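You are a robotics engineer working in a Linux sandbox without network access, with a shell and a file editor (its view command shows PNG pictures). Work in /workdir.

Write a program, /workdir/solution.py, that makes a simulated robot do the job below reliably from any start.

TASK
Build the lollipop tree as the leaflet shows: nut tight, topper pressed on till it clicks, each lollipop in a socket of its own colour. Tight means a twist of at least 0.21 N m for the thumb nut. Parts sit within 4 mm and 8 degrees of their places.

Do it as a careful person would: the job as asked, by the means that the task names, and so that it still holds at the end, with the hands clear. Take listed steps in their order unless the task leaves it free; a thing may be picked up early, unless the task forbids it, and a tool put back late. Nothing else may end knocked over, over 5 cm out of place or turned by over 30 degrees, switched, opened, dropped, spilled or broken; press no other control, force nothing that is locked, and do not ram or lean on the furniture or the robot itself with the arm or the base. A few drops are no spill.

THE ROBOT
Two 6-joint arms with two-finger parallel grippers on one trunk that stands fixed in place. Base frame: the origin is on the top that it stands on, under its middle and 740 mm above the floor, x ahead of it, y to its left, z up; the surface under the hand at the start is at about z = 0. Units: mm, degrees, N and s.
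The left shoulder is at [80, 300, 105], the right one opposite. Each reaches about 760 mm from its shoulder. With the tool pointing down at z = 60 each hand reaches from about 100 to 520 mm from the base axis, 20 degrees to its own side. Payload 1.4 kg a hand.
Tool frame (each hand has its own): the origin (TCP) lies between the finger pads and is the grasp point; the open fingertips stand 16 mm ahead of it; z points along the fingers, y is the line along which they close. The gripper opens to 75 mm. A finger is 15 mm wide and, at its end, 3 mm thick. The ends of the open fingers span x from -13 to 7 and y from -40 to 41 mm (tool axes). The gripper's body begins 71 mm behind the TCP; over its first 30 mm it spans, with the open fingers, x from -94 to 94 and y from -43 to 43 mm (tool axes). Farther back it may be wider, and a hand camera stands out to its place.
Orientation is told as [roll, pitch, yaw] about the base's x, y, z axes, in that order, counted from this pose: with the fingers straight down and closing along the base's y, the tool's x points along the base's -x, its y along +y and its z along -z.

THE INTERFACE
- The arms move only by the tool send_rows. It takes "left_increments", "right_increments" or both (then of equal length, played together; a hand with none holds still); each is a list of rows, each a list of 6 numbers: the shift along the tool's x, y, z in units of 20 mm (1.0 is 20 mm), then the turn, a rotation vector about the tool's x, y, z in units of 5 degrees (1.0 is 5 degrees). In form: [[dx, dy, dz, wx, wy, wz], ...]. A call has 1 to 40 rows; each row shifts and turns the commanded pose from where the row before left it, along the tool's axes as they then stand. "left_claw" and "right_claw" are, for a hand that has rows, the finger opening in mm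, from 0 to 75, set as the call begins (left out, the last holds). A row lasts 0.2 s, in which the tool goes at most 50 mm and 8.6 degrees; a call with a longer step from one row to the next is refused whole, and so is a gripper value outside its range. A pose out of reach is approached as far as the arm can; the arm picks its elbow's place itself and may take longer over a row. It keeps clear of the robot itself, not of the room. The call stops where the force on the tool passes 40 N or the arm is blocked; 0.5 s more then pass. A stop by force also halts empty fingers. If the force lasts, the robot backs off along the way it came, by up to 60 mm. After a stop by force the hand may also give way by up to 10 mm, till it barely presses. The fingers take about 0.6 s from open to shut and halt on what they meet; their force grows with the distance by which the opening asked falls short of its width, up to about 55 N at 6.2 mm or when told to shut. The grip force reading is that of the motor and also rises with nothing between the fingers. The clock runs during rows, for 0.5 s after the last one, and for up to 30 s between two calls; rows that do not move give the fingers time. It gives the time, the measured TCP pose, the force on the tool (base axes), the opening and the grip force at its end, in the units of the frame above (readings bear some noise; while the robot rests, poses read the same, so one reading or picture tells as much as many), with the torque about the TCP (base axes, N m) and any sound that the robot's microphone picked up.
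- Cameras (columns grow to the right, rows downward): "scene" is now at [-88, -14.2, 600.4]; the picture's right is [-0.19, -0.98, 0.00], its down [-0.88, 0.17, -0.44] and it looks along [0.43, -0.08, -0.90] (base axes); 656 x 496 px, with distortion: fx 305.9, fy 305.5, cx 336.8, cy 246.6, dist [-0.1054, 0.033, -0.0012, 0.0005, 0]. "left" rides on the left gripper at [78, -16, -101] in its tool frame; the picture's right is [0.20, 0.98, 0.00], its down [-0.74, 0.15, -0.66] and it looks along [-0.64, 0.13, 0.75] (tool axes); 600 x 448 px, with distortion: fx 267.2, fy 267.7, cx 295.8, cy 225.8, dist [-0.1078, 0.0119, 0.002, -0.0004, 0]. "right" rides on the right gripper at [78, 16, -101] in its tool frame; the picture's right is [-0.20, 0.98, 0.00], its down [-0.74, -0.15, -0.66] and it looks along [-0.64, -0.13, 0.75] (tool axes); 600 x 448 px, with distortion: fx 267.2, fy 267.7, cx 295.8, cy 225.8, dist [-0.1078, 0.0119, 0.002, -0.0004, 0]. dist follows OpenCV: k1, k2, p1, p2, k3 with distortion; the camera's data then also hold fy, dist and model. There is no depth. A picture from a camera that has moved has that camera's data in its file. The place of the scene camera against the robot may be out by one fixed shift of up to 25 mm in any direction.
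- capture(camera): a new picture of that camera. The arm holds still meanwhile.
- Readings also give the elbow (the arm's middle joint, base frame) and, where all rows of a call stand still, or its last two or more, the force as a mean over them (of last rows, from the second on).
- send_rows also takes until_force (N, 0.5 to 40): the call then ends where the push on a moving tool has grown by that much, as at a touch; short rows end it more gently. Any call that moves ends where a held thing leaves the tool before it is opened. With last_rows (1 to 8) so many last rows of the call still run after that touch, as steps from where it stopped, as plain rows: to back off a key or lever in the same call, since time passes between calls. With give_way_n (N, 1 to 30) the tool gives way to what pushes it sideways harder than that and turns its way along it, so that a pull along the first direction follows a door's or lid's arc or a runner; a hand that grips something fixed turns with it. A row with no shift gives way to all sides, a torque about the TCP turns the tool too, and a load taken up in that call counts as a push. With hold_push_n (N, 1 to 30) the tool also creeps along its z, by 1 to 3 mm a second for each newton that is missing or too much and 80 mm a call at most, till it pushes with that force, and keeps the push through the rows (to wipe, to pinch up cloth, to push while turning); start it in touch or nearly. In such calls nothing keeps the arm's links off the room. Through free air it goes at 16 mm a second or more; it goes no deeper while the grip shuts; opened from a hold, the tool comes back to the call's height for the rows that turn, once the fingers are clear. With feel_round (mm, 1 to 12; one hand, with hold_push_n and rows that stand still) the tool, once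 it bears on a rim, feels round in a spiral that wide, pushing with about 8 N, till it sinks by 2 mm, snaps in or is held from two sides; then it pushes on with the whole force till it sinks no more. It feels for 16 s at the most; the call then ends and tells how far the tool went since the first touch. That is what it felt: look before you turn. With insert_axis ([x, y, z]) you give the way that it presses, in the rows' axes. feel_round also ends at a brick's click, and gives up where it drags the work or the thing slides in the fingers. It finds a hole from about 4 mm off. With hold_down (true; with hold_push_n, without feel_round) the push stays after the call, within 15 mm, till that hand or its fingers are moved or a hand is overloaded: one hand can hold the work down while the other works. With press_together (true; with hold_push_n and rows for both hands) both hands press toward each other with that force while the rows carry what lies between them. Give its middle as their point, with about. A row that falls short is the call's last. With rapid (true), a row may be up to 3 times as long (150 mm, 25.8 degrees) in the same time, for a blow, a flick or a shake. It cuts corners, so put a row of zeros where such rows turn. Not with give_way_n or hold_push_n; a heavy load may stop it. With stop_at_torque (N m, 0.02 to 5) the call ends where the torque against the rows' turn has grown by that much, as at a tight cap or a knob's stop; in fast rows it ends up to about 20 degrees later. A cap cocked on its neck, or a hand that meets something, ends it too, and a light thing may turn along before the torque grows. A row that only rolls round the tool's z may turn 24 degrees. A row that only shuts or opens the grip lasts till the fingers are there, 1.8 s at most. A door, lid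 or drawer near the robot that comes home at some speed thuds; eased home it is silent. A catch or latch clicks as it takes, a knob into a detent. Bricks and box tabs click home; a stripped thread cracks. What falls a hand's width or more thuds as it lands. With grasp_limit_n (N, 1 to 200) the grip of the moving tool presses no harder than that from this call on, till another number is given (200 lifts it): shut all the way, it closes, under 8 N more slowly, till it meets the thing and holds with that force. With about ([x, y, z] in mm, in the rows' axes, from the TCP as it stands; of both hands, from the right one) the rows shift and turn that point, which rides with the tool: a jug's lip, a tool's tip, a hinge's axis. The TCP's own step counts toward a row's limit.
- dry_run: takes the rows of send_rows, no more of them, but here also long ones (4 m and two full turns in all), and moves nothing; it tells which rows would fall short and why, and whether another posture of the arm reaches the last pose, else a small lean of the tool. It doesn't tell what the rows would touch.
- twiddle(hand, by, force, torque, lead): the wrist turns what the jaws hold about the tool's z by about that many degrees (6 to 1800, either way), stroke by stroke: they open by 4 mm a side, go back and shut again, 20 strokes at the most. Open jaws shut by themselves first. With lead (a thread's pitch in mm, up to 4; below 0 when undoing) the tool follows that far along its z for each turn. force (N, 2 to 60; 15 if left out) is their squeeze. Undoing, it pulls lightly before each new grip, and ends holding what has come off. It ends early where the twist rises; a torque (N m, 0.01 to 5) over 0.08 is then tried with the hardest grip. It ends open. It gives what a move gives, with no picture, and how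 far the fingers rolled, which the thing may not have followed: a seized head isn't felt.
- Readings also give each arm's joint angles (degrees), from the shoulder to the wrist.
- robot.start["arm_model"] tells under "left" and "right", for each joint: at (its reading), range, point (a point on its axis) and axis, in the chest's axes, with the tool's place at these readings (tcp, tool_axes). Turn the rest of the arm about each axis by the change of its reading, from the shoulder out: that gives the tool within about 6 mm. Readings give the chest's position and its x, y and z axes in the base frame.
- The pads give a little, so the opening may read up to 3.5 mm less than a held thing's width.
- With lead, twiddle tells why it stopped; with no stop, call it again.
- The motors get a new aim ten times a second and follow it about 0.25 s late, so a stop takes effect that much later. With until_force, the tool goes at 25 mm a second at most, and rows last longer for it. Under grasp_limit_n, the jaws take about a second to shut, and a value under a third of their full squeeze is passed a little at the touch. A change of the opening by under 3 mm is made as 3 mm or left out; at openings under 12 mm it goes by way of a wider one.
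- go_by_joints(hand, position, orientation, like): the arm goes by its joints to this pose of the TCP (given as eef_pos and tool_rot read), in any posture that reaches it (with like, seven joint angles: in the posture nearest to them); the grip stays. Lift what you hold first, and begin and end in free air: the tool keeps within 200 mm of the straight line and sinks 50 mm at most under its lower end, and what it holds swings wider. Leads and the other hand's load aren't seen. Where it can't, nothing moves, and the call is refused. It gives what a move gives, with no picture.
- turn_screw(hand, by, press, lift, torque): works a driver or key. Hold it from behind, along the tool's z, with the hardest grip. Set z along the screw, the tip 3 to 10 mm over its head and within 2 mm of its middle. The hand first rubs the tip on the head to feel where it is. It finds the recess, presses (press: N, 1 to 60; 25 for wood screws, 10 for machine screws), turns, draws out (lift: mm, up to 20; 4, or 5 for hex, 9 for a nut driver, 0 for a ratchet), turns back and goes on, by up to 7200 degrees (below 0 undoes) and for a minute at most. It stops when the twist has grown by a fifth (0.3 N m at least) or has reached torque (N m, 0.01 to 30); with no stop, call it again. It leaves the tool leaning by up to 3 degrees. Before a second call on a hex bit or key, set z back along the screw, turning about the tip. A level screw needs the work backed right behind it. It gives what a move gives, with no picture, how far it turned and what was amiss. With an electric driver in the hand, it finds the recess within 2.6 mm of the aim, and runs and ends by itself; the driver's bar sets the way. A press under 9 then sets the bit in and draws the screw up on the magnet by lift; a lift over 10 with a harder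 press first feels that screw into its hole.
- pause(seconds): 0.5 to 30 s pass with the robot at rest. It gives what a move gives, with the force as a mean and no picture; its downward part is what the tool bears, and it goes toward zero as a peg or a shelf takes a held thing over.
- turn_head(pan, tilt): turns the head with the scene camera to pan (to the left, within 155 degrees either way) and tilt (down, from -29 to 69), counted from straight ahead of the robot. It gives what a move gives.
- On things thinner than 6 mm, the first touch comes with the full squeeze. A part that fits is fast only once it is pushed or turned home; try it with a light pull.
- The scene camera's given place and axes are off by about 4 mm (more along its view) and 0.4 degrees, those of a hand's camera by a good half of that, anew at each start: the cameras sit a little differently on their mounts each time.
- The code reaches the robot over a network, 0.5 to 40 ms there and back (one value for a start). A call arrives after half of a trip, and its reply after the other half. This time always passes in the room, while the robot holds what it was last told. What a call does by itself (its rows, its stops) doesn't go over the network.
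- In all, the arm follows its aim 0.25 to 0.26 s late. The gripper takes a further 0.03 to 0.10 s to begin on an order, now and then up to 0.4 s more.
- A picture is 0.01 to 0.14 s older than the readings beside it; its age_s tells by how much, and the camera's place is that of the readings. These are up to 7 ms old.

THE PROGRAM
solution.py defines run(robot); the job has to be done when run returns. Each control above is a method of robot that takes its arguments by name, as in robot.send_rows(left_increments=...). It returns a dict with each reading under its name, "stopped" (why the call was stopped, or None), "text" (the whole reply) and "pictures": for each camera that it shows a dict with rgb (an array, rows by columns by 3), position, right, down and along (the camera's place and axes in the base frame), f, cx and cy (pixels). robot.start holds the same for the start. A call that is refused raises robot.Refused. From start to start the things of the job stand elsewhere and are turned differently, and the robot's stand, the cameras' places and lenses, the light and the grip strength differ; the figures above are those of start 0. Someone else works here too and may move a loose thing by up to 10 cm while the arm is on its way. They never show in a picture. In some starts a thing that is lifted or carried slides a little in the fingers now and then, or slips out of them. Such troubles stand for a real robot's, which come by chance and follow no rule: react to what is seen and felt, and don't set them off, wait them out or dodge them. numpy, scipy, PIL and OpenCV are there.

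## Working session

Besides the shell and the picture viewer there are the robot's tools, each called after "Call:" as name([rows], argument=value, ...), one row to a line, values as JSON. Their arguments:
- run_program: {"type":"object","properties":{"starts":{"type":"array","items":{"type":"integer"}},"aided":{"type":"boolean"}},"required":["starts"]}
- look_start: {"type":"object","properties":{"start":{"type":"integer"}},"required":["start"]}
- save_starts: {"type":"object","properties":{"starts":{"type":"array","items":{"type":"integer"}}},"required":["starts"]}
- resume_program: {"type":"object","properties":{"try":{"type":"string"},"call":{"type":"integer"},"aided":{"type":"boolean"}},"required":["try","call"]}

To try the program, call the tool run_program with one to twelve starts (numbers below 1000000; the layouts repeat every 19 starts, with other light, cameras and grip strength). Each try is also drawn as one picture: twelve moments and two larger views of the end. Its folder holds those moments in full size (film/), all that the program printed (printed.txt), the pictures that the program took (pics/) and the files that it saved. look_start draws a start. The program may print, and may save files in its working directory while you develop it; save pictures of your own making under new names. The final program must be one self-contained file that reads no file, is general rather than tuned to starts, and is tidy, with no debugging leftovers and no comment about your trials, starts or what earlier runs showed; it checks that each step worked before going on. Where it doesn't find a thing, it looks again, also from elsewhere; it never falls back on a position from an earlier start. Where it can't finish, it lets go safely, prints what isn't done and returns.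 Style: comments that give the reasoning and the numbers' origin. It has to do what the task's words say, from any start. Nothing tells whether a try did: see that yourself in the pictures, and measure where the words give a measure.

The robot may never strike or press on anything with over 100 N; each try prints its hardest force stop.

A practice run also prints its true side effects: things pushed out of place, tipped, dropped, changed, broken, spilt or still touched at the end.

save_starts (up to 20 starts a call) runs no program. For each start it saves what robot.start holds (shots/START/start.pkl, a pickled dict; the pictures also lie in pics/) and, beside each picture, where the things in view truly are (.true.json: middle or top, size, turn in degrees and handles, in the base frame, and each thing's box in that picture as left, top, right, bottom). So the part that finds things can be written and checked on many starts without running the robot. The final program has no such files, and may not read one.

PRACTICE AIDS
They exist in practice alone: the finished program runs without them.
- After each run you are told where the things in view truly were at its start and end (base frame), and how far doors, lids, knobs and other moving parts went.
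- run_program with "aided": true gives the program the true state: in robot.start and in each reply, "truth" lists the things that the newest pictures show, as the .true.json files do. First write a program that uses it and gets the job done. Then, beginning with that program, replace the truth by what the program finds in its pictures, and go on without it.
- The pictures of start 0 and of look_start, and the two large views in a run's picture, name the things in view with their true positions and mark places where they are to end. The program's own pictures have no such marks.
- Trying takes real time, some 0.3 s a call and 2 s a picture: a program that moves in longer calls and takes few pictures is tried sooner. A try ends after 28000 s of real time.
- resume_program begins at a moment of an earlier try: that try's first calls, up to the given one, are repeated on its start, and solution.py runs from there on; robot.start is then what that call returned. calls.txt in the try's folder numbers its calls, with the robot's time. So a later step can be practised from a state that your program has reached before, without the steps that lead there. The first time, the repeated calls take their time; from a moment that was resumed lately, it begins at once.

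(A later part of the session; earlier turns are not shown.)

```bash
cd /workdir; cat src/65_finding.py src/68_calibration.py
```

```text
# ----------------------------------------------------------------------------------------------
# Finding things
# ----------------------------------------------------------------------------------------------

CELL = 4.0
# Cells over all that the arms can reach, and somewhat more.
GRID = np.stack(np.meshgrid(np.arange(-200, 900, CELL), np.arange(-1000, 1000, CELL), [0.0], indexing="ij"), -1)[:, :, 0]

# How far a first guess may be out (see Fit), for a thing that rests on the table and for any other.
RESTING, LOOSE = (6, 6, 0.3, 0.2, 0.2, 6), (6, 6, 6, 6, 6, 6)


def table_colour(view):
    """The median colour of the table's wood in a view."""
    rgb = view.rgb[::6, ::6][view.free[::6, ::6] > 0]
    wood = rgb[(likeness(tint(rgb), "wood") > 0.5) & (rgb[:, 0] > 45)]
    return np.median(wood if len(wood) > 50 else rgb, 0)


def stands_out(rgb, tints, colour, table):
    """From 0 to 1, how much pixels look like this colour rather than like the table."""
    if colour == "white":  # twice the wood's blue in the same light, and a third more in a shadow
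        return likeness(tints, colour) * np.clip(np.log((rgb[..., 2] + 6) / (table[2] + 6)) / 0.25 - 1, 0, 1)
    if colour == "pine":  # yellower than the table by 0.2, and lighter
        yellower = np.clip((tints[1] - tint(table)[1]) / 0.1 - 0.4, 0, 1)
        return yellower * (tints[0] > 0.15) * (tints[1] < 0.75) * np.clip(rgb[..., 1] / table[1] * 3 - 2.2, 0, 1)
    return likeness(tints, colour)


def from_above(views, colours, z):
    """For each colour a map of the cells at this height: the share of the views that show it there."""
    points, weights = (GRID + Z * z).astype(np.float32), np.full(GRID.shape[:2], 0.02, np.float32)
    maps = np.zeros((len(colours),) + GRID.shape[:2], np.float32)
    for view in views:
        rays = points - view.eye.astype(np.float32)
        pixels = view.lens.pixels(rays @ view.pose[:3, :3].astype(np.float32))
        shown = sample(view.free, pixels, False) > 0
        weight = unit(rays[shown])[:, 2] ** 2  # a flat view is easily blocked
        rgb = sample(view.rgb, pixels[shown]).astype(np.float32)
        tints, table = tint(rgb), table_colour(view)
        weights[shown] += weight
        for colour, share in zip(colours, maps):
            share[shown] += weight * stands_out(rgb, tints, colour, table)
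    return maps / weights


def stencil(half, radius, yaw=0.0, rim=12.0):
    """A filter that answers 1 to a rounded rectangle with nothing of its colour in a rim round it."""
    n = int((norm(half) + radius + rim) / CELL) + 1
    cells = np.stack(np.meshgrid(*[np.arange(-n, n + 1) * CELL] * 2, [0.0], indexing="ij"), -1)[:, :, 0]
    out = Solid(turn(2, yaw), (*half, 1e4), radius, 0, None).distance(cells)
    inside, round_it = out < 0, (out > CELL) & (out < CELL + rim)
    return (inside / inside.sum() - round_it / round_it.sum()).astype(np.float32)


def best_place(shares, half, radius=0.0, yaws=(0,), rim=12.0, allowed=True):
    """The score and pose at which a map looks most like a rounded rectangle."""
    best = (-1.0, None)
    for yaw in yaws:
        scores = cv2.filter2D(shares, -1, stencil(half, radius, yaw, rim), borderType=cv2.BORDER_CONSTANT) * allowed
        cell = np.unravel_index(scores.argmax(), scores.shape)
        if scores[cell] > best[0]:
            best = (scores[cell], shift(GRID[cell]) @ turn(2, yaw))
    return best


def nearest_views(views, point, most=6):
    shown = [view for view in views if view.sees(point)]
    return sorted(shown, key=lambda view: -view.scale(point) * np.sqrt(max(unit(view.eye - point)[2], 0)))[:most]


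def turn_by_sockets(tier, views, most):
    """The tier turned about its axis, by so many degrees at most, till its sockets' colours match the pictures."""
    yaws = np.arange(-most, most, 2.0)
    scores = np.zeros(len(yaws))
    for socket, view in product(tier.solids[2:], views):
        middles = carry(tier.pose @ turn(2, yaws), [socket.pose[:3, 3]])[:, 0]
        scores += likeness(tint(view.colours(middles)), socket.colour)
    return tier.at(tier.pose @ turn(2, yaws[ndimage.gaussian_filter1d(scores, 2, mode="wrap").argmax()]))


def sphere_of_directions(n):
    k = np.arange(n) + 0.5
    z = 1 - 2 * k / n
    return heading(k * 137.508) * np.sqrt(1 - z * z)[:, None] + Z * z[:, None]


DIRECTIONS = sphere_of_directions(7000)  # 2.4 degrees apart: 3 mm at a stick's end


def stick_scores(thing, views, directions):
    """How well a white stick (or the topper's stem and foot) shows along each direction from the ball."""
    last = thing.solids[-1]
    along = np.linspace(26, length_of(thing) - 4, 8)
    scores = np.zeros(len(directions))
    for view in views:
        size = 2 * int((last.radius + 4) * view.scale(thing.place)) + 3
        blue = np.log(view.rgb[..., 2].astype(np.float32) + 6)
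        ridge = cv2.morphologyEx(blue, cv2.MORPH_TOPHAT, np.ones((size, size), np.uint8))
        white = np.clip(ridge / 0.5, 0, 1) * likeness(tint(view.rgb), "white") * view.free
        points = thing.place + directions[:, None] * along[:, None]
        # Seen end on, a stick would be no more than the ball's own band or glint.
        clear = norm(np.cross(points - thing.place, unit(thing.place - view.eye))) > thing.solids[0].skin + 2
        scores += (sample(white.astype(np.float32), view.pixels(points)) * clear).mean(1)
        if thing.kind == "lollipop":
            scores += 0.3 * likeness(tint(view.colours(thing.place + 20 * directions)), thing.colour)
    return scores / len(views)


def laid_flat(thing):
    """The pose in which a thing would rest on the table, with its place and heading as they are."""
    if thing.kind in RINGS and abs(thing.axis[2]) < 0.7:
        return shift([*thing.place[:2], width_of(thing) / 2]) @ turn(2, bearing(thing.axis)) @ turn(1, 90)
    if thing.kind not in STALKED:
        return shift(thing.place * [1, 1, 0]) @ turn(2, bearing(thing.pose[:3, 0]))
    # It lies on the band round its ball, which stands 0.5 mm proud, and on its other end.
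    last, height = thing.solids[-1], thing.solids[0].skin + 0.5
    dip = np.degrees(np.arcsin((height - last.radius - last.flare) / length_of(thing)))
    return shift([*thing.place[:2], height]) @ turn(2, bearing(thing.axis)) @ turn(1, 90 + dip)


def rests(thing):
    flat = laid_flat(thing)
    return abs(flat[2, 3] - thing.place[2]) < 4 and angle(flat[:3, 2], thing.axis) < 5


def surest(found):
    return max(found, key=lambda one: one[0])


def fit_stalked(thing, views, others):
    """How sure, and in what pose, the views show a lollipop or the topper whose ball's place is roughly known."""
    radius = thing.solids[0].skin
    low = thing.place[2] < radius + 7
    alone = Thing("ball", thing.solids[:1], shift([*thing.place[:2], radius + 0.5]) if low else thing.pose)
    fit = Fit(alone, views, (6, 6, 1 if low else 12, 1, 1, 1), (6, 2), others)
    if fit.quality < 0.2:
        return 0.0, fit.pose
    thing = thing.at(fit.pose)
    tip = thing.place[2] + DIRECTIONS[:, 2] * length_of(thing) - thing.solids[-1].extent[0] * (thing.place[2] < 40)
    possible = (tip > -4) & (tip < thing.place[2] + 40)  # not through the table, nor steeply up
    axis = DIRECTIONS[possible][(stick_scores(thing, views, DIRECTIONS[possible]) + 0.05 * (tip[possible] < 3)).argmax()]
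    # The white band halves the ball, and the half that was found may be either.
    fits = [refit(thing.at(frame(thing.place + axis * along * radius, axis, square_to(axis)[0])), views, others, (3.5, 1.5))
            for along in (0, -0.7, 0.7)]
    found = [(belief(thing, fit), fit.pose) for fit in fits]
    if thing.place[2] > 45 and surest(found)[0] < 0.6:  # on a white tier, only its band tells where the stalk is
        axis = DIRECTIONS[band_scores(thing, views, others, DIRECTIONS).argmax()]
        found += [fit_stalk(thing.at(frame(thing.place, way * axis, square_to(axis)[0])), views[:4], others) for way in (-1, 1)]
    return surest(found)


def fit_ring(thing, middle, views, others):
    """The same for a sleeve or the nut whose middle is roughly known: standing, or else lying or leaning any way."""
    def posed(axis):
        return thing.at(frame(middle - axis * HEIGHTS[thing.kind] / 2, axis, square_to(axis)[0]))

    def fit_from(axis, views):
        if middle[2] < 25 and axis[2] in (0, 1):
            return refit(thing.at(laid_flat(posed(axis))), views, others, (8, 3, 1.2))
        return refit(thing.at(Fit(posed(axis), views, (6, 6, 10, 20, 20, 20), (9, 5), others).pose), views, others, (3, 1.2))

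    fit = fit_from(Z, views)
    if fit.quality > 0.75:
        return belief(thing, fit), fit.pose
    axes = [*heading(np.arange(0, 180, 30)), *unit(heading(np.arange(0, 360, 60)) + Z)]
    other = refit(thing.at(max([fit_from(axis, views[:3]) for axis in axes], key=lambda fit: fit.quality).pose), views, others)
    # With all that freedom, a shape fits something more easily; so it counts for less.
    return surest([(belief(thing, fit), fit.pose), (belief(thing, other) - 0.15, other.pose)])


def band_scores(thing, views, others, directions):
    """From 0 to 1, how well the white band round the ball lies square to each direction."""
    radius, sums, total = thing.solids[0].skin, 0, 20.0
    for view in views:
        normals = DIRECTIONS[::6][DIRECTIONS[::6] @ unit(view.eye - thing.place) > 0.3]
        points = thing.place + radius * normals
        shown = view.sees(points) & ~hidden(points, view, others)
        pale = 1 - likeness(tint(view.colours(points[shown])), thing.colour)
        band = np.clip((0.21 - np.abs(directions @ normals[shown].T)) / 0.1 + 0.5, 0, 1)  # it is 0.42 radii wide
        sums, total = sums + band @ pale, total + band.sum(1)
    return sums / total


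def side_scores(thing, views, others, directions, width):
    """From 0 to 1, how well each direction shows a pale, even stalk with edges of any kind on both sides."""
    along = np.linspace(thing.solids[0].skin + 4, length_of(thing) - 1, 24)
    radius = 30 - np.min([solid.distance(Z * along[:, None] + 30 * X) for solid in thing.solids[1:]], 0)[:, None]
    middles, sums, total = thing.place + directions[:, None] * along[:, None], 0, 0
    for view in views:
        shown = ~hidden(thing.place + thing.axis * along[:, None], view, others)
        across = unit(np.cross(directions, thing.place - view.eye))[:, None]
        sides = [np.clip(norm(np.log((view.colours(middles + side * across * (radius - width)) + 6)
                                     / (view.colours(middles + side * across * (radius + width)) + 6))) / 0.3, 0, 1)
                 for side in (-1, 1)]
        rgb = view.colours(middles)
        even = 1 / (1 + (norm(np.diff(np.log(rgb + 6), axis=1, prepend=np.log(rgb[:, 1:2] + 6))) / 0.3) ** 2)
        pale = np.clip(2 - np.hypot(tint(rgb)[0] - 0.08, tint(rgb)[1] - 0.14) / 0.25, 0, 1)  # the table tints it
        sums = sums + ((np.minimum(*sides) + np.mean(sides, 0)) / 2 * even * pale * shown * view.sees(middles)).sum(1)
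        total += shown.sum()
    return sums / max(total, 12)


def fit_stalk(thing, views, others):
    """How sure, and in what pose, the views show a lollipop or the topper whose ball is known to a few millimetres.

    On the tree a white stalk shows against white, lighter or darker. So the ball is placed by its
    colour, and the stalk is then swung about it till both its sides lie on edges. The band is too
    coarse to measure by, but tells where to seek, and keeps the stalk off the edges of other things.
    """
    loose = 3 if len(views) > 1 else 1.5  # one view tells the ball's distance badly
    fit = Fit(Thing("ball", thing.solids[:1], thing.pose), views, (loose, loose, loose, 1, 1, 1), (6, 2.5, 1.2), others)
    thing = thing.at(shift(fit.pose[:3, 3] - thing.place) @ thing.pose)
    directions = np.r_[[thing.axis], DIRECTIONS[DIRECTIONS @ thing.axis > 0]]
    bands = band_scores(thing, views, others, directions)
    if bands[0] < bands.max() - 0.35:  # it has swung by more than 20 degrees
        thing.pose = frame(thing.place, directions[bands.argmax()], thing.pose[:3, 0])
    axis = thing.axis
    for step, n, width in ((1.0, 25, 1.2), (0.2, 9, 0.6)):  # degrees, steps to either side, mm to either side of an edge
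        swings = np.tan(np.radians(step * (np.indices((2 * n + 1,) * 2).reshape(2, -1).T - n)))
        directions = unit(axis + swings @ np.array(square_to(axis)))
        sides = side_scores(thing, views, others, directions, width)
        band = np.minimum(band_scores(thing, views, others, directions) - bands.max() + 0.12, 0)
        # What the views leave open stays as it was known.
        scores = sides + band - 0.015 * np.log1p((angle(directions, thing.axis) / 2) ** 2)
        weights = np.maximum(scores - scores.max() + 0.02, 0) * (angle(directions, directions[scores.argmax()]) < 2)
        axis = unit(weights @ directions)
    sure = min(fit.quality / 0.7, (1.3 * sides + 3 * band)[scores.argmax()])
    return sure, frame(thing.place, axis, thing.pose[:3, 0])


def refit(thing, views, others, reaches=(5, 2.5, 1.2)):
    """Fits a thing from near its pose, held to the table if it rests on that."""
    if not rests(thing):
        fit = Fit(thing, views, (4, 4, 2, 3, 3, 5), reaches, others)
        if not rests(thing.at(fit.pose)):
            return fit
        thing = thing.at(fit.pose)
    return Fit(thing.at(laid_flat(thing)), views, RESTING, reaches, others)


def belief(thing, fit):
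    """From 0 to 1. A ball alone doesn't make a lollipop, nor a white disc a tier."""
    if fit.count.sum() < 12:
        return 0.0
    if thing.kind in STALKED:
        # The white band takes a fifth of the ball's outline.
        return np.sqrt(min(1, fit.share[0] / 0.8) * fit.share[-1]) if len(fit.share) > 1 else 0.0
    if "tier" in thing.kind:
        return np.average(fit.share[2:], weights=fit.count[2:] + 1e-3)
    return fit.quality


def turn_by_hole(tier, views):
    """The large tier's sockets repeat every 90 degrees; the dark slot in its hub tells which turn is the true one."""
    spots = carry(tier.pose, heading(np.arange(0, 360, 90)) * 6.5 + HEIGHTS[tier.kind] * Z)  # the slot is 16 by 10
    light = sum(np.log(view.colours(spots) + 6).sum(1) * view.scale(tier.place) ** 2 for view in views if view.sees(spots).all())
    return tier.at(tier.pose @ turn(2, 90 * (tier.kind == "large tier" and np.sum(light * np.array([1, -1, 1, -1])) > 0)))


def spot_large(thing, views, known, allowed):
    """How well the base, a tier, a rack or the leaflet shows from above, and its pose there.

    A thing that has a pose is sought at that height, and turned about as it was.
    """
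    was = np.eye(4) if thing.pose is None else shift(-thing.place * [1, 1, 0]) @ thing.pose
    solid = next(solid for solid in thing.solids if solid.colour)
    for other in known:
        if other.kind in ("base", "large tier", "small tier", "rack"):
            allowed = allowed & (norm((GRID - other.place)[..., :2]) > 70)
    if thing.kind == "leaflet":
        # Its front edge is the line where white begins; further back its image spreads out.
        white = from_above(views, ["white"], 0)[0]
        rising = np.maximum(white - np.roll(ndimage.maximum_filter1d(white, 3, axis=0), 4, axis=0), 0)
        score, pose = best_place(rising, (6, solid.half[1]), yaws=range(-20, 21, 2), allowed=allowed)
        return score, pose @ shift((-5, 0, 0))
    shares = from_above(views, [thing.colour], was[2, 3] + 2 * solid.half[2])[0]
    yaws = range(0, 180, 6) if thing.kind == "rack" else [0]
    score, pose = best_place(shares, solid.half[:2], solid.radius, yaws, allowed=allowed)
    return score, pose @ was


def find_large(thing, views, known, allowed):
    """Looks for the base, a tier, a rack or the leaflet; gives it posed, or None."""
    score, pose = spot_large(thing, views, known, allowed)
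    if score < 0.2:
        return None
    most, thing = 90 if thing.pose is None else 44, thing.at(pose)
    views = nearest_views(views, thing.place + 10 * Z, 8)
    if "tier" in thing.kind:
        thing = turn_by_sockets(thing, views, most)
    fit = refit(thing, views, known, (8, 4, 2))
    if "tier" in thing.kind and belief(thing, fit) < 0.5:  # it may have fallen onto something
        tilts = [shift(12 * Z) @ mounted_about(thing.pose, np.r_[0, 0, 0, 14 * heading(a)]) for a in range(0, 360, 90)]
        fits = [Fit(turn_by_sockets(thing.at(pose), views, most), views, (12, 12, 12, 12, 12, 6), (14, 8, 4, 2), known) for pose in tilts]
        fit = max(fit, *fits, key=lambda one: belief(thing, one) + 0.1 * (one is fit))
    if belief(thing, fit) > 0.3:
        return thing.at(fit.pose)
    return thing if score > 0.3 else None  # before the cameras are calibrated, only the map agrees


def find_small(wanted, views, known, allowed):
    """Looks for lollipops, sleeves, the nut and the topper; gives those found, the surest first."""
    # Such a thing lies on the table, leans on a rack or stands in one, or has fallen onto a tier.
    heights = [13, 38, 60, 84] + [122, 145] * any(thing.kind == "small tier" and thing.place[2] > 50 for thing in known)
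    colours = sorted({"yellow" if thing.colour == "brass" else thing.colour for thing in wanted})
    leads = []
    for z in heights:
        for colour, shares in zip(colours, from_above(views, colours, z)):
            scores = cv2.filter2D(shares, -1, stencil((0, 0), 18 if colour == "pink" else 12.5, rim=8)) * allowed
            peaks = (scores > 0.22) & (scores == ndimage.maximum_filter(scores, 5))
            leads += [(score, colour, point + Z * z) for score, point in zip(scores[peaks], GRID[peaks])]
    found = []
    for score, colour, point in sorted(leads, key=lambda lead: -lead[0] - 0.15 * (lead[2][2] < 20)):
        others, near = known + [thing for _, thing in found], nearest_views(views, point)
        # Colour that known things of that colour account for is no lead.
        alike = [Thing("", solids, thing.pose) for thing in others
                 for solids in [[s for s in thing.solids if s.colour == colour or s.colour == "brass" == thing.colour]] if solids]
        rays = [point + unit(point - view.eye) * np.arange(-110, 111, 5.0)[:, None] for view in near]
        if not near or np.mean([any(thing.distance(ray).min() < 4 for thing in alike) for ray in rays]) > 0.6:
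            continue
        guesses = []
        choice = {t.name: t for t in wanted if t.colour == colour or (t.colour, colour) == ("brass", "yellow")}
        for thing in sorted(choice.values(), key=lambda thing: thing.kind in RINGS):
            if thing.kind in STALKED:
                guesses.append((*fit_stalked(thing.at(shift(point)), near, others), thing))
                if 0.15 < guesses[-1][0] < 0.6 and point[2] < 20:  # it may have rolled between the pictures
                    sure, pose = fit_stalked(thing.at(shift(point)), near[:1], others)
                    guesses += [(sure, pose, thing)] * int(sure > 0.75 and rests(thing.at(pose)))
            elif all(guess[0] < 0.8 for guess in guesses):
                guesses.append((*fit_ring(thing, point, near, others), thing))
        guesses = [(sure, thing.at(pose)) for sure, pose, thing in guesses if sure > 0.45 and all(
            other.distance(middle_of(thing.at(pose))) > 3 for other in others if other.kind != "rack")]
        if guesses:
            found.append(surest(guesses))
    return sorted(found, key=lambda guess: -guess[0])


# ----------------------------------------------------------------------------------------------
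# Finding the robot's own errors
# ----------------------------------------------------------------------------------------------

def ray_misses(first, second, a, b):
    """For rays a and b from the camera poses first and second, two angles: by which they fail to
    meet, and by which they fail to meet on the table."""
    a, b = np.einsum("...ij,...j->...i", first[..., :3, :3], a), np.einsum("...ij,...j->...i", second[..., :3, :3], b)
    apart, normal = first[..., :3, 3] - second[..., :3, 3], np.cross(a, b)
    skew = np.sum(normal * apart, 1) / np.hypot(norm(np.cross(a, apart)), norm(np.cross(b, apart)))
    grounded = unit(apart - a * first[..., 2, 3:] / np.minimum(a[:, 2:], -0.05))
    return skew, np.sum(np.cross(b, grounded) * unit(normal), 1) / 2


def common_features(views):
    """Spots of wood grain and print that two views share: rows of both views' numbers, a weight and two rays."""
    sift, found = cv2.SIFT_create(900, contrastThreshold=0.012, enable_precise_upscale=True), []
    for view in views:
        spots, looks = sift.detectAndCompute(cv2.cvtColor(view.rgb, cv2.COLOR_RGB2GRAY), view.free)
        if len(spots) < 2:
            raise Trouble("a camera shows nothing")
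        found.append((view.lens.rays([spot.pt for spot in spots]), np.sqrt(looks / looks.sum(1, keepdims=True))))
    rows = []
    for i, j in combinations(range(len(views)), 2):
        unlike = 1 - found[i][1] @ found[j][1].T
        best = unlike.argmin(1)
        two_best = np.partition(unlike, 1, axis=1)
        a, b = found[i][0], found[j][0][best]
        # A match has to stand out from the next best, and agree with the readings within 7 degrees.
        good = (two_best[:, 0] < 0.6 * two_best[:, 1]) & (np.abs(ray_misses(views[i].pose, views[j].pose, a, b)[0]) < 0.12)
        a, b = a[good], b[good]
        if len(a) < 12:
            continue
        _, fitting = cv2.findEssentialMat(a[:, :2] / a[:, 2:], b[:, :2] / b[:, 2:], np.eye(3), cv2.RANSAC, 0.99, 0.004, 60)
        n = 0 if fitting is None else np.count_nonzero(fitting)
        if n >= 12:  # no pair of views counts for more than 25 spots: they share its cameras' errors
            keep = np.flatnonzero(fitting)[::1 + n // 60]
            rows.append(np.c_[np.tile([i, j, min(1, np.sqrt(25 / len(keep)))], (len(a), 1)), a, b][keep])
    if not rows:
        raise Trouble("the pictures have nothing in common")
    return np.concatenate(rows)


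class Calibration:
    """The errors of both arms and of the three cameras, as a set of views tells them."""

    # How large they may be, by the robot's description. For each arm: the joints' zeros (degrees),
    # its camera's place (mm) and turn (degrees), its foot's place and lean; then the head's camera.
    SPREAD = np.array(([2.5] * 6 + [2.5] * 3 + [0.3] * 3 + [8, 8, 3, 0.3, 0.6]) * 2 + [15] * 3 + [0.4] * 3)

    def __init__(self, arms, head, views):
        self.arms, self.head, self.views = arms, head, list(views)
        self.x, self.features = np.zeros(len(self.SPREAD)), common_features(views)

    def cameras(self, x):
        """The poses of all views under these errors, which the arms and the head keep."""
        errors, given = x * self.SPREAD, np.array([view.given for view in self.views])
        self.head.mount = errors[-6:]
        poses = mounted(given, self.head.mount)
        for arm, own in zip(self.arms, np.split(errors[:-6], 2)):
            arm.correct(own)
            mine = [view.owner is arm for view in self.views]
            q = np.array([view.q for view in self.views if view.owner is arm])
            poses[mine] = arm.stand @ forward(q + arm.zeros, arm.side) @ mounted(given[mine], arm.mount)
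        return poses

    def spot_misses(self, cameras):
        """Two rays to one spot have to meet, and those to wood grain have to meet at z = 0 (px)."""
        first, second = cameras[self.features[:, :2].T.astype(int)]
        misses = ray_misses(first, second, self.features[:, 3:6], self.features[:, 6:])
        return np.concatenate(misses) * self.views[0].lens.focus[0]

    def spot_weights(self, tolerance):
        skew, height = np.split(self.spot_misses(self.cameras(self.x)) / tolerance, 2)
        trust = self.features[:, 2] / np.sqrt(1 + skew**2) / tolerance
        return np.r_[trust, trust / (1 + height**2) * (tolerance < 3)]

    def apply(self):
        self.cameras(self.x)
        for arm in self.arms:
            arm.doubt = 0.0
        for view in self.views:
            view.correct()

    def by_spots(self):
        """A first answer, which needs no knowledge of the things; tells how far rays still miss (px)."""
        for tolerance in (20, 10, 5, 2.5, 1.5, 1, 1, 0.7, 0.7):  # px; false matches fade out as it shrinks
            weights = self.spot_weights(tolerance)
            self.x, _ = least_squares(lambda x: np.r_[weights * self.spot_misses(self.cameras(x)), x], self.x, 1)
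        self.apply()
        return np.median(np.abs(self.spot_misses(self.cameras(self.x))[:len(self.features)]))

    def by_things(self, things, reaches):
        """Moves the errors and the things together till all outlines meet; tells how far they miss (px)."""
        n = len(self.x)
        for reach in reaches:
            seen = [(k, i, Edges(thing, view, reach, ())) for k, thing in enumerate(things)
                    for i, view in enumerate(self.views) if view.sees(thing.place) and view.scale(thing.place) > 0.38]
            rows = np.concatenate([
                np.c_[np.tile([k, i, reach * e.view.scale(things[k].place)], (len(e.points), 1)),
                      e.strength * min(1, 4 / np.sqrt(e.strength.sum())), e.points, e.pixels, e.normal][e.strength > 0.2]
                for k, i, e in seen if e.strength.sum() > 5])
            which, where = rows[:, :2].T.astype(int)
            wide, weight, points, pixels, normals = rows[:, 2], rows[:, 3], rows[:, 4:7], rows[:, 7:9], rows[:, 9:]
            lenses = {view.owner: view.lens for view in self.views}
            shown_by = [np.array([view.owner is owner for view in self.views])[where] for owner in lenses]
            free = np.array([(30, 30, 0.1, 0.1, 0.1, 30) if rests(thing) else [30] * 6 for thing in things])
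            starts = [laid_flat(thing) if rests(thing) else thing.pose for thing in things]

            def posed(y):
                return np.array([mounted_about(pose, step) for pose, step in zip(starts, y * free)])

            def misses(cameras, poses):
                local, found = carry((inverse(cameras)[:, None] @ poses)[where, which], points[:, None])[:, 0], pixels.copy()
                for lens, mine in zip(lenses.values(), shown_by):
                    found[mine] = lens.pixels(local[mine])
                return np.r_[np.sum((found - pixels) * normals, 1), self.spot_misses(cameras)]

            y = np.zeros((len(things), 6))
            for narrowing in (0.6, 0.3):
                cameras, poses, tolerance = self.cameras(self.x), posed(y), np.maximum(0.5, wide * narrowing)
                r = misses(cameras, poses)
                trust = np.r_[weight / np.hypot(tolerance, r[:len(rows)]), self.spot_weights(max(0.7, reach / 3))]
                J = np.zeros((len(r), n + y.size), np.float32)
                for j in range(n):
                    J[:, j] = (misses(self.cameras(self.x + 1e-3 * np.eye(n)[j]), poses) - r) / 1e-3 * trust
                for j in range(6):  # a point hangs on one thing alone, so all things can be nudged at once
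                    slope = (misses(cameras, posed(y + 1e-4 * np.eye(6)[j])) - r) / 1e-4 * trust
                    J[np.arange(len(rows)), n + 6 * which + j] = slope[:len(rows)]
                J = csr_matrix(J).astype(float)
                change = np.linalg.solve((J.T @ J).toarray() + np.eye(n + y.size), J.T @ (trust * r) + np.r_[self.x, y.ravel()])
                self.x, y = self.x - change[:n], y - change[n:].reshape(-1, 6)
            for thing, pose in zip(things, posed(y)):
                thing.pose = pose
            self.apply()
        return np.median(np.abs(misses(self.cameras(self.x), posed(y))[:len(rows)]))
```

```bash
cd /workdir; cat src/70_workplace.py src/75_planning.py
```

```text
# ----------------------------------------------------------------------------------------------
# The workplace
# ----------------------------------------------------------------------------------------------

TABLE_HALF = np.array([417, 620])
PARKED = np.array([0, -25, 75, 65, 0, 0.0])  # folded back, with the hand half a metre up


def kit():
    """The loose parts that the leaflet lists."""
    colours = ("red", "yellow") * 4 + ("green", "purple", "orange") * 2
    return [tier("large tier"), tier("small tier"), sleeve("short sleeve"), sleeve("long sleeve"), nut(), topper(),
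            *map(lollipop, colours)]


def slab(height):
    return Thing("slab", [block(np.eye(4), (4000, 4000, 2 * height))], np.eye(4))


class Workplace:
    """What is known of the table and of all that is on it."""

    def __init__(self, robot):
        self.arms = [Arm(robot, name) for name in ("left", "right")]
        self.head, self.rng = Head(robot), np.random.default_rng(0)
        self.room, self.things = [], []  # what can't move; what lies loose
        self.tree = []  # the base and the parts that are on it

    def known(self, without=()):
        return [thing for thing in self.room + self.things + self.tree if thing not in without]

    def space(self, arm, more=()):
        """An arm's room as things stand, with its load and the other arm."""
        others = [other.as_thing() for other in self.arms if other is not arm]
        return Space(arm, self.known() + list(more) + others, load=arm.load)

    def travel(self, arm, q):
        """Takes an arm to a posture, over the height of any lying thing that may have been moved."""
        if spare(q, 0.1) < -2:
            raise Trouble("a place is out of the arm's reach")
        arm.way_back = None
        ends = arm.balls(np.array([arm.q, q]), Space(arm, [], load=arm.load).hand)
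        lowest = (ends[0][..., 2] - ends[1]).min()
        self.space(arm, [slab(min(35, lowest - 2))] if lowest > 5 else []).go(q)

    def park(self, but=None):
        for arm in self.arms:
            if arm is not but and np.abs(arm.q - PARKED).max() > 5:
                self.travel(arm, PARKED)

    def on_table(self, points, margin=0):
        """Whether points lie on the table, and not under or behind the leaflet."""
        inside = (np.abs(carry(inverse(self.table), points)[..., :2]) < TABLE_HALF - margin).all(-1)
        for thing in self.things:
            if thing.kind == "leaflet":
                local = carry(inverse(thing.pose), points)
                inside &= (local[..., 0] < -8 - margin) | (np.abs(local[..., 1]) > thing.solids[0].half[1] + margin)
        return inside

    def find_furniture(self, views, margin):
        """The table with the walls at its far and left edges, the base and the leaflet."""
        self.things, self.tree = [], [find_large(base(), views, [], norm(GRID - 300 * X) < 400)]
        if not self.tree[0]:
            raise Trouble("the base isn't in sight")
        # The base stands near the table's middle; that tells this table from its neighbour.
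        _, self.table = best_place(from_above(views, ["wood"], 0)[0], TABLE_HALF, yaws=range(-4, 5), rim=40,
                                   allowed=norm(GRID - self.tree[0].place) < 50)
        walls = [block(shift((TABLE_HALF[0] + 500 - margin, 0, 0)), (1000, 4000, 4000)),
                 block(shift((0, TABLE_HALF[1] + 500 - margin, 0)), (4000, 1000, 4000)),
                 block(shift((0, -TABLE_HALF[1] - 650 + margin, 0)), (4000, 1000, 700))]  # the next table's things
        self.room = trunk([arm.foot for arm in self.arms], 12) + [Thing("wall", [wall], self.table) for wall in walls]
        found = find_large(leaflet(), views, self.room, self.on_table(GRID) & (GRID[..., 0] > self.tree[0].place[0] + 80))
        if not found:
            raise Trouble("the leaflet isn't in sight")
        self.things.append(found)

    def missing(self):
        """The parts of the kit whose place isn't known."""
        parts = kit()
        for thing in self.things + self.tree + [arm.load for arm in self.arms if arm.load]:
            parts = [part for part in parts if part is not next((p for p in parts if p.name == thing.name), None)]
        return parts

    def find_parts(self, views, allowed=True):
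        """Adds those of the missing things that these views show."""
        allowed = allowed & self.on_table(GRID)
        racks = [thing for thing in map(rack, (192, 144)) if all(thing.name != other.name for other in self.things)]
        for thing in [part for part in self.missing() if "tier" in part.kind]:
            found = find_large(thing, views, self.known(), allowed)
            self.things += [turn_by_hole(found, nearest_views(views, found.place, 4))] if found else []
        # Either rack may pass for the other, so the better match goes first.
        for thing in sorted(racks, key=lambda thing: -spot_large(thing, views, self.known(), allowed)[0]):
            found = find_large(thing, views, self.known(), allowed)
            self.things += [found] if found else []
        small = [part for part in self.missing() if "tier" not in part.kind]
        for _, thing in find_small(small, views, self.known(), allowed) if small else []:
            if any(part.name == thing.name for part in self.missing()):
                self.things.append(thing)

    def overview(self, arm, most, more):
        """Hand camera views of an arm's side of the table, from postures that differ in every joint."""
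        views, cells = [snap(arm)], GRID[::10, ::10] + 10 * Z
        cells = cells[self.on_table(cells) & (cells[..., 0] > 0)]
        q = self.rng.uniform([-110, -30, 40, 30, -45, -110], [110, 60, 130, 82, 45, 110], (12000, 6))
        cameras = arm.tool(q) @ views[0].mount
        good = np.flatnonzero((spare(q) > 5) & (cameras[:, 2, 2] < -0.65) & (cameras[:, 2, 3] < 400))
        good = good[self.space(arm, more).gap(q[good]) > 15][:700]
        q, cameras = q[good], cameras[good]
        local = carry(inverse(cameras), cells)
        # A cell counts where it is in the picture, near enough and seen from more than 36 degrees up.
        shown = (sample(views[0].free, views[0].lens.pixels(local), False) * np.clip((650 - norm(local)) / 250, 0, 1)
                 * (norm(local) < 1.7 * cameras[:, 2, 3:]))
        own_side, count, chosen = 1 / (1 + np.exp(-arm.side * cells[:, 1] / 80)), np.zeros(len(cells)), []
        while len(chosen) < min(most, len(q)):
            gain = shown @ (own_side * (0.6**count + 0.02)) + 1e-6
            if chosen:
                gain *= np.minimum(1, norm((q[:, None] - q[chosen]) / [75, 45, 45, 38, 45, 105]).min(1))
            chosen.append(gain.argmax())
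            count += shown[chosen[-1]]
        while chosen:
            k = chosen.pop(np.argmin(norm(q[chosen] - arm.q)))
            try:
                self.space(arm, more).go(q[k])
                views.append(snap(arm))
            except Trouble:
                continue
        self.space(arm, more).go(PARKED)
        return views

    def viewpoints(self, arm, point, distances, elevations, more=()):
        """Postures from which an arm's camera looks at a point, with the camera's place at each."""
        n, view = 20000, arm.last_view
        up = np.radians(self.rng.uniform(*elevations, n))[:, None]
        ahead = heading(self.rng.uniform(0, 360, n)) * np.cos(up) - Z * np.sin(up)
        eyes = point - ahead * self.rng.uniform(*distances, (n, 1))
        cameras = frame(eyes, ahead + self.rng.normal(size=(n, 3)) * 0.3, self.rng.normal(size=(n, 3)))
        q = arm.joints(cameras @ inverse(view.mount))
        free = cv2.erode(unhidden(view.lens, view.mount, arm.opening, 3), np.ones((41, 41)), borderValue=0)
        good = (spare(q) > 4) & (sample(free, view.lens.pixels(carry(inverse(cameras), [point])[:, 0]), False) > 0)
        q, eyes = q[good][:500], eyes[good][:500]
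        clear = self.space(arm, [slab(35), *more]).gap(q) > 14
        return q[clear], eyes[clear]

    def look_at(self, point, n, distances=(150, 220), elevations=(35, 85), arms=None):
        """Up to n close views of a point from each arm that can get them, from different sides."""
        views, tried = [], []
        for arm in arms or self.arms:
            self.park(but=arm)
            q, eyes = self.viewpoints(arm, point, distances, elevations)
            for _ in range(min(n, len(q))):
                apart = np.min([angle(eyes - point, eye - point) for eye in tried] + [np.full(len(q), 50)], 0)
                best = (apart - norm((q - arm.q) * LEVERS) / 60).argmax()
                tried.append(eyes[best])
                try:
                    self.travel(arm, q[best])
                    views.append(snap(arm))
                except Trouble:
                    continue
        return views

    def survey(self):
        """Looks over the table, calibrates the arms and cameras by what they see, and finds all things."""
        self.head.mount = np.zeros(6)
        for arm in self.arms:  # straight up and back from where they wait, which is clear of everything
            arm.forget()
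            arm.sweep([arm.q - [0, 25, 0, 0, 0, 0], np.r_[arm.q[0], PARKED[1:]]])
        views = [self.head.look(pan) for pan in (40, -40, 0)]
        # The head's camera may be out by 25 mm. Till the things are known, the arms keep above a
        # lollipop that stands in its rack, and wide of the post and the leaflet.
        self.find_furniture(views, 25)
        unknown = [slab(100), Thing("post", [rod(0 * Z, 160 * Z, 50)], self.tree[0].pose),
                   Thing("leaflet", [block(turn(1, 22) @ shift((80, 0, 160)), (210, 490, 330))], self.things[0].pose)]
        for arm in self.arms:
            views += self.overview(arm, 12, unknown)
        self.calibration = Calibration(self.arms, self.head, views)
        self.calibration.by_spots()
        for reaches in ((8, 5, 3, 2), (3, 1.5)):
            self.find_furniture(views, 5)
            self.find_parts(views)
            miss = self.calibration.by_things([t for t in self.tree + self.things if t.kind not in ("leaflet", "rack")], reaches)
        if miss > 1:
            raise Trouble("the cameras' pictures don't agree with one another")

    def gone(self, thing, views):
        """Whether these views have a clear sight of a thing's place, and it isn't there."""
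        views = [view for view in nearest_views(views, middle_of(thing), 4) if view.scale(thing.place) > 0.45]
        fit = refit(thing, views, self.known([thing]), (4, 2))
        return fit.count.sum() >= 25 and max(belief(thing, fit), fit.quality * ("tier" not in thing.kind)) < 0.2

    def update(self, views):
        """Takes things that have gone off the map, and enters those that the views show."""
        if views:
            self.things = [thing for thing in self.things if thing.kind == "leaflet" or not self.gone(thing, views)]
            self.find_parts(views, np.any([view.sees(GRID) for view in views], 0))

    def search(self, near=None):
        """Looks for the missing things: round a point, then on the tree, then over the whole table."""
        if near is not None:
            views = []
            for arm in sorted(self.arms, key=lambda arm: norm(arm.foot - near)):
                views += self.look_at(near, 3, (240, 330), (50, 85), [arm]) if len(views) < 3 else []
            self.update(views)
        if self.missing() and len(self.tree) > 2:  # it may have fallen onto a tier
            self.update(self.look_at(self.tree[0].place + 90 * Z, 3, (220, 290), (30, 70)))
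        if self.missing():
            self.park()
            views = [self.head.look(pan) for pan in (40, -40, 0)]
            for arm in self.arms:
                views += self.overview(arm, 7, [slab(100)])
            self.update(views)


# ----------------------------------------------------------------------------------------------
# Choosing how to hold a thing
# ----------------------------------------------------------------------------------------------

TURNS = turn(2, np.arange(0, 360, 10.0))
FLIP = turn(0, 180)
LEAST_GAP = 1.5  # the hand's balls are that much too large in places
HOVER = 62  # from this height a thing is looked at, and to this it is lifted: it clears a rack's hole
LIFTS = np.array([0, 18, 40, HOVER])
TILTS = (-30, -20, -12, 12, 20, 26, 32)  # upright, the hand's body would be over the hole, in the post's way
BODY, STICK = 0, -1  # the solids by which a thing may be taken


def hold(thing, slant):
    """A thing's pose in the tool frame, with its axis slanting by this angle from the fingers to the camera."""
    if thing.kind in STALKED:  # a lollipop's head lies 13 mm over the table, and the tips stay 3.5 mm over it
        return shift((-2.5, 0, 6 if thing.kind == "lollipop" else 3)) @ turn(1, slant)
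    # The tips reach 13 mm down a sleeve, and to 2.5 mm over the table or the tier's disc.
    floor = max(HEIGHTS[thing.kind] - 13, 6 if "tier" in thing.kind else 2.5)
    tilt = np.radians(180 - slant)
    return shift((-1, 0, 10)) @ turn(1, slant) @ shift(-(floor + 5.5 * np.cos(tilt) + 4 * abs(np.sin(tilt))) * Z)


def holds(thing):
    """The holds in which a thing can be fitted, and what each costs (as mm of gap).

    A stick has to point to the camera's side, to be seen, and the nearer it lies to the fingers'
    line, the less of its tip's place is lost when the ball turns in the pads. The steepest holds
    on a ring serve for one that has fallen over.
    """
    if thing.kind in STALKED:
        slants = np.array([48, 53, 58, 64, 71])
        return np.array([hold(thing, slant) for slant in slants]), np.abs(slants - 54) / 6
    tilts = np.array(TILTS + (-52, -42, 42, 52) * (thing.kind in RINGS))
    return np.array([hold(thing, 180 - tilt) for tilt in tilts]), np.abs(tilts) / 12 + 5 * (np.abs(tilts) > 40)


def stances(thing):
    """The thing's pose, with a round one's x turned downward; a ring also end for end."""
    if "tier" in thing.kind:
        return thing.pose[None]
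    pose = frame(thing.place, thing.axis, X if abs(thing.axis[2]) > 0.9 else -Z)
    return np.array([pose, end_for_end(thing.at(pose))] if thing.kind in RINGS else [pose])


def end_for_end(thing):
    return thing.pose @ shift(HEIGHTS[thing.kind] * Z) @ FLIP


def racked(thing):
    return thing.kind == "lollipop" and thing.axis[2] < -0.85


def approaches(grasps, out):
    """For any array of grasp poses, the poses by which the hand comes to each and leaves it."""
    return shift(LIFTS[:, None] * out[..., None, :]) @ grasps[..., None, :, :]


def rest_of(thing, part):
    """What the fingers have to miss on the thing that they take by this part."""
    solids = thing.solids[:STICK] if part == STICK else thing.solids[1 if thing.kind in STALKED else 2:]
    return [Thing("rest", solids, thing.pose)] if solids else []


def fitting_grasps(thing, poses):
    """For any array of a thing's poses, the tool's in each hold and at each turn about its axis."""
    return poses[..., None, None, :, :] @ TURNS @ inverse(holds(thing)[0])[:, None]


def any_grasps(thing, part):
    """All the ways to take a thing that will do for laying it down elsewhere."""
    pose = stances(thing)[0]
    if part == STICK:  # the tips reach 4 mm past it
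        held = np.array([shift((-1, 0, 11.5)) @ turn(1, slant) @ shift(-along * Z)
                         for slant in (-130, -110, -90, -70, -50, 50, 70, 90, 110, 130) for along in (33, 44, 55, 66)])
        return (pose @ TURNS @ inverse(held)[:, None]).reshape(-1, 4, 4)
    grasps = [fitting_grasps(thing, pose)]
    if racked(thing):
        grasps.append(pose @ TURNS @ inverse(np.array([hold(thing, slant) for slant in (-70, -50, -25, 0, 25)]))[:, None])
    elif thing.kind in STALKED:  # a ball is the same from all sides; a finger that leans sideways can't reach as deep
        held = np.array([shift((0, 0, 3.5 * (roll != 0))) @ hold(thing, 180 - tilt) @ turn(0, roll)
                         for tilt in range(-60, 46, 15) for roll in (-24, -12, 0, 12, 24)])
        grasps.append(shift(thing.place) @ turn(2, bearing(thing.axis)) @ TURNS @ inverse(held)[:, None])
    return np.concatenate(grasps).reshape(-1, 4, 4)


def askew(thing, grasps, part):
    """What grasps cost whose pads don't bear squarely on the band round a lying ball."""
    if thing.kind not in STALKED or racked(thing):
        return 0
    return 20 * np.abs(grasps[..., 2, 1]) + 6 * np.abs(grasps[..., :3, 1] @ thing.axis) + 7 * (part == STICK)


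class Goal:
    """Where a thing belongs: its pose on a part of the tree, and from what height over that it begins.

    A part on the post may be let go a little early, to slide the rest, where the post's top would
    meet the hand. mark is the solid on the same part by which a stalk's end is lined up.
    """

    def __init__(self, thing, parent, pose, start, slides=(0,), mark=None):
        self.thing, self.parent, self.pose, self.start, self.slides, self.mark = thing, parent, pose, start, slides, mark

    @property
    def seat(self):
        return self.parent.pose @ self.pose

    @property
    def out(self):
        return self.seat[:3, 2] * (-1 if self.thing.kind in STALKED else 1)

    def at(self, height):
        return shift(np.asarray(height, float)[..., None] * self.out) @ self.seat

    def height_of(self, thing):
        return (thing.place - self.seat[:3, 3]) @ self.out

    def rate(self, space, held, turns=TURNS):
        """For each hold and each turn about the thing's axis, a score (-99 if it won't do) and the slide."""
        scores, slides = np.full((len(held), len(turns)), -99.0), np.zeros((len(held), len(turns)))
        for slide in self.slides:
            heights = np.linspace(slide, self.start + 8, 2 + int((self.start + 8 - slide) / 22))
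            gaps = space.way_gap(self.at(heights) @ (turns @ inverse(held)[:, None])[:, :, None], scores < 0)
            score = np.where(gaps > LEAST_GAP, np.minimum(gaps, 12) + (40 - slide) / 5, -99)
            slides[score > scores], scores = slide, np.maximum(score, scores)
        return scores, slides
```

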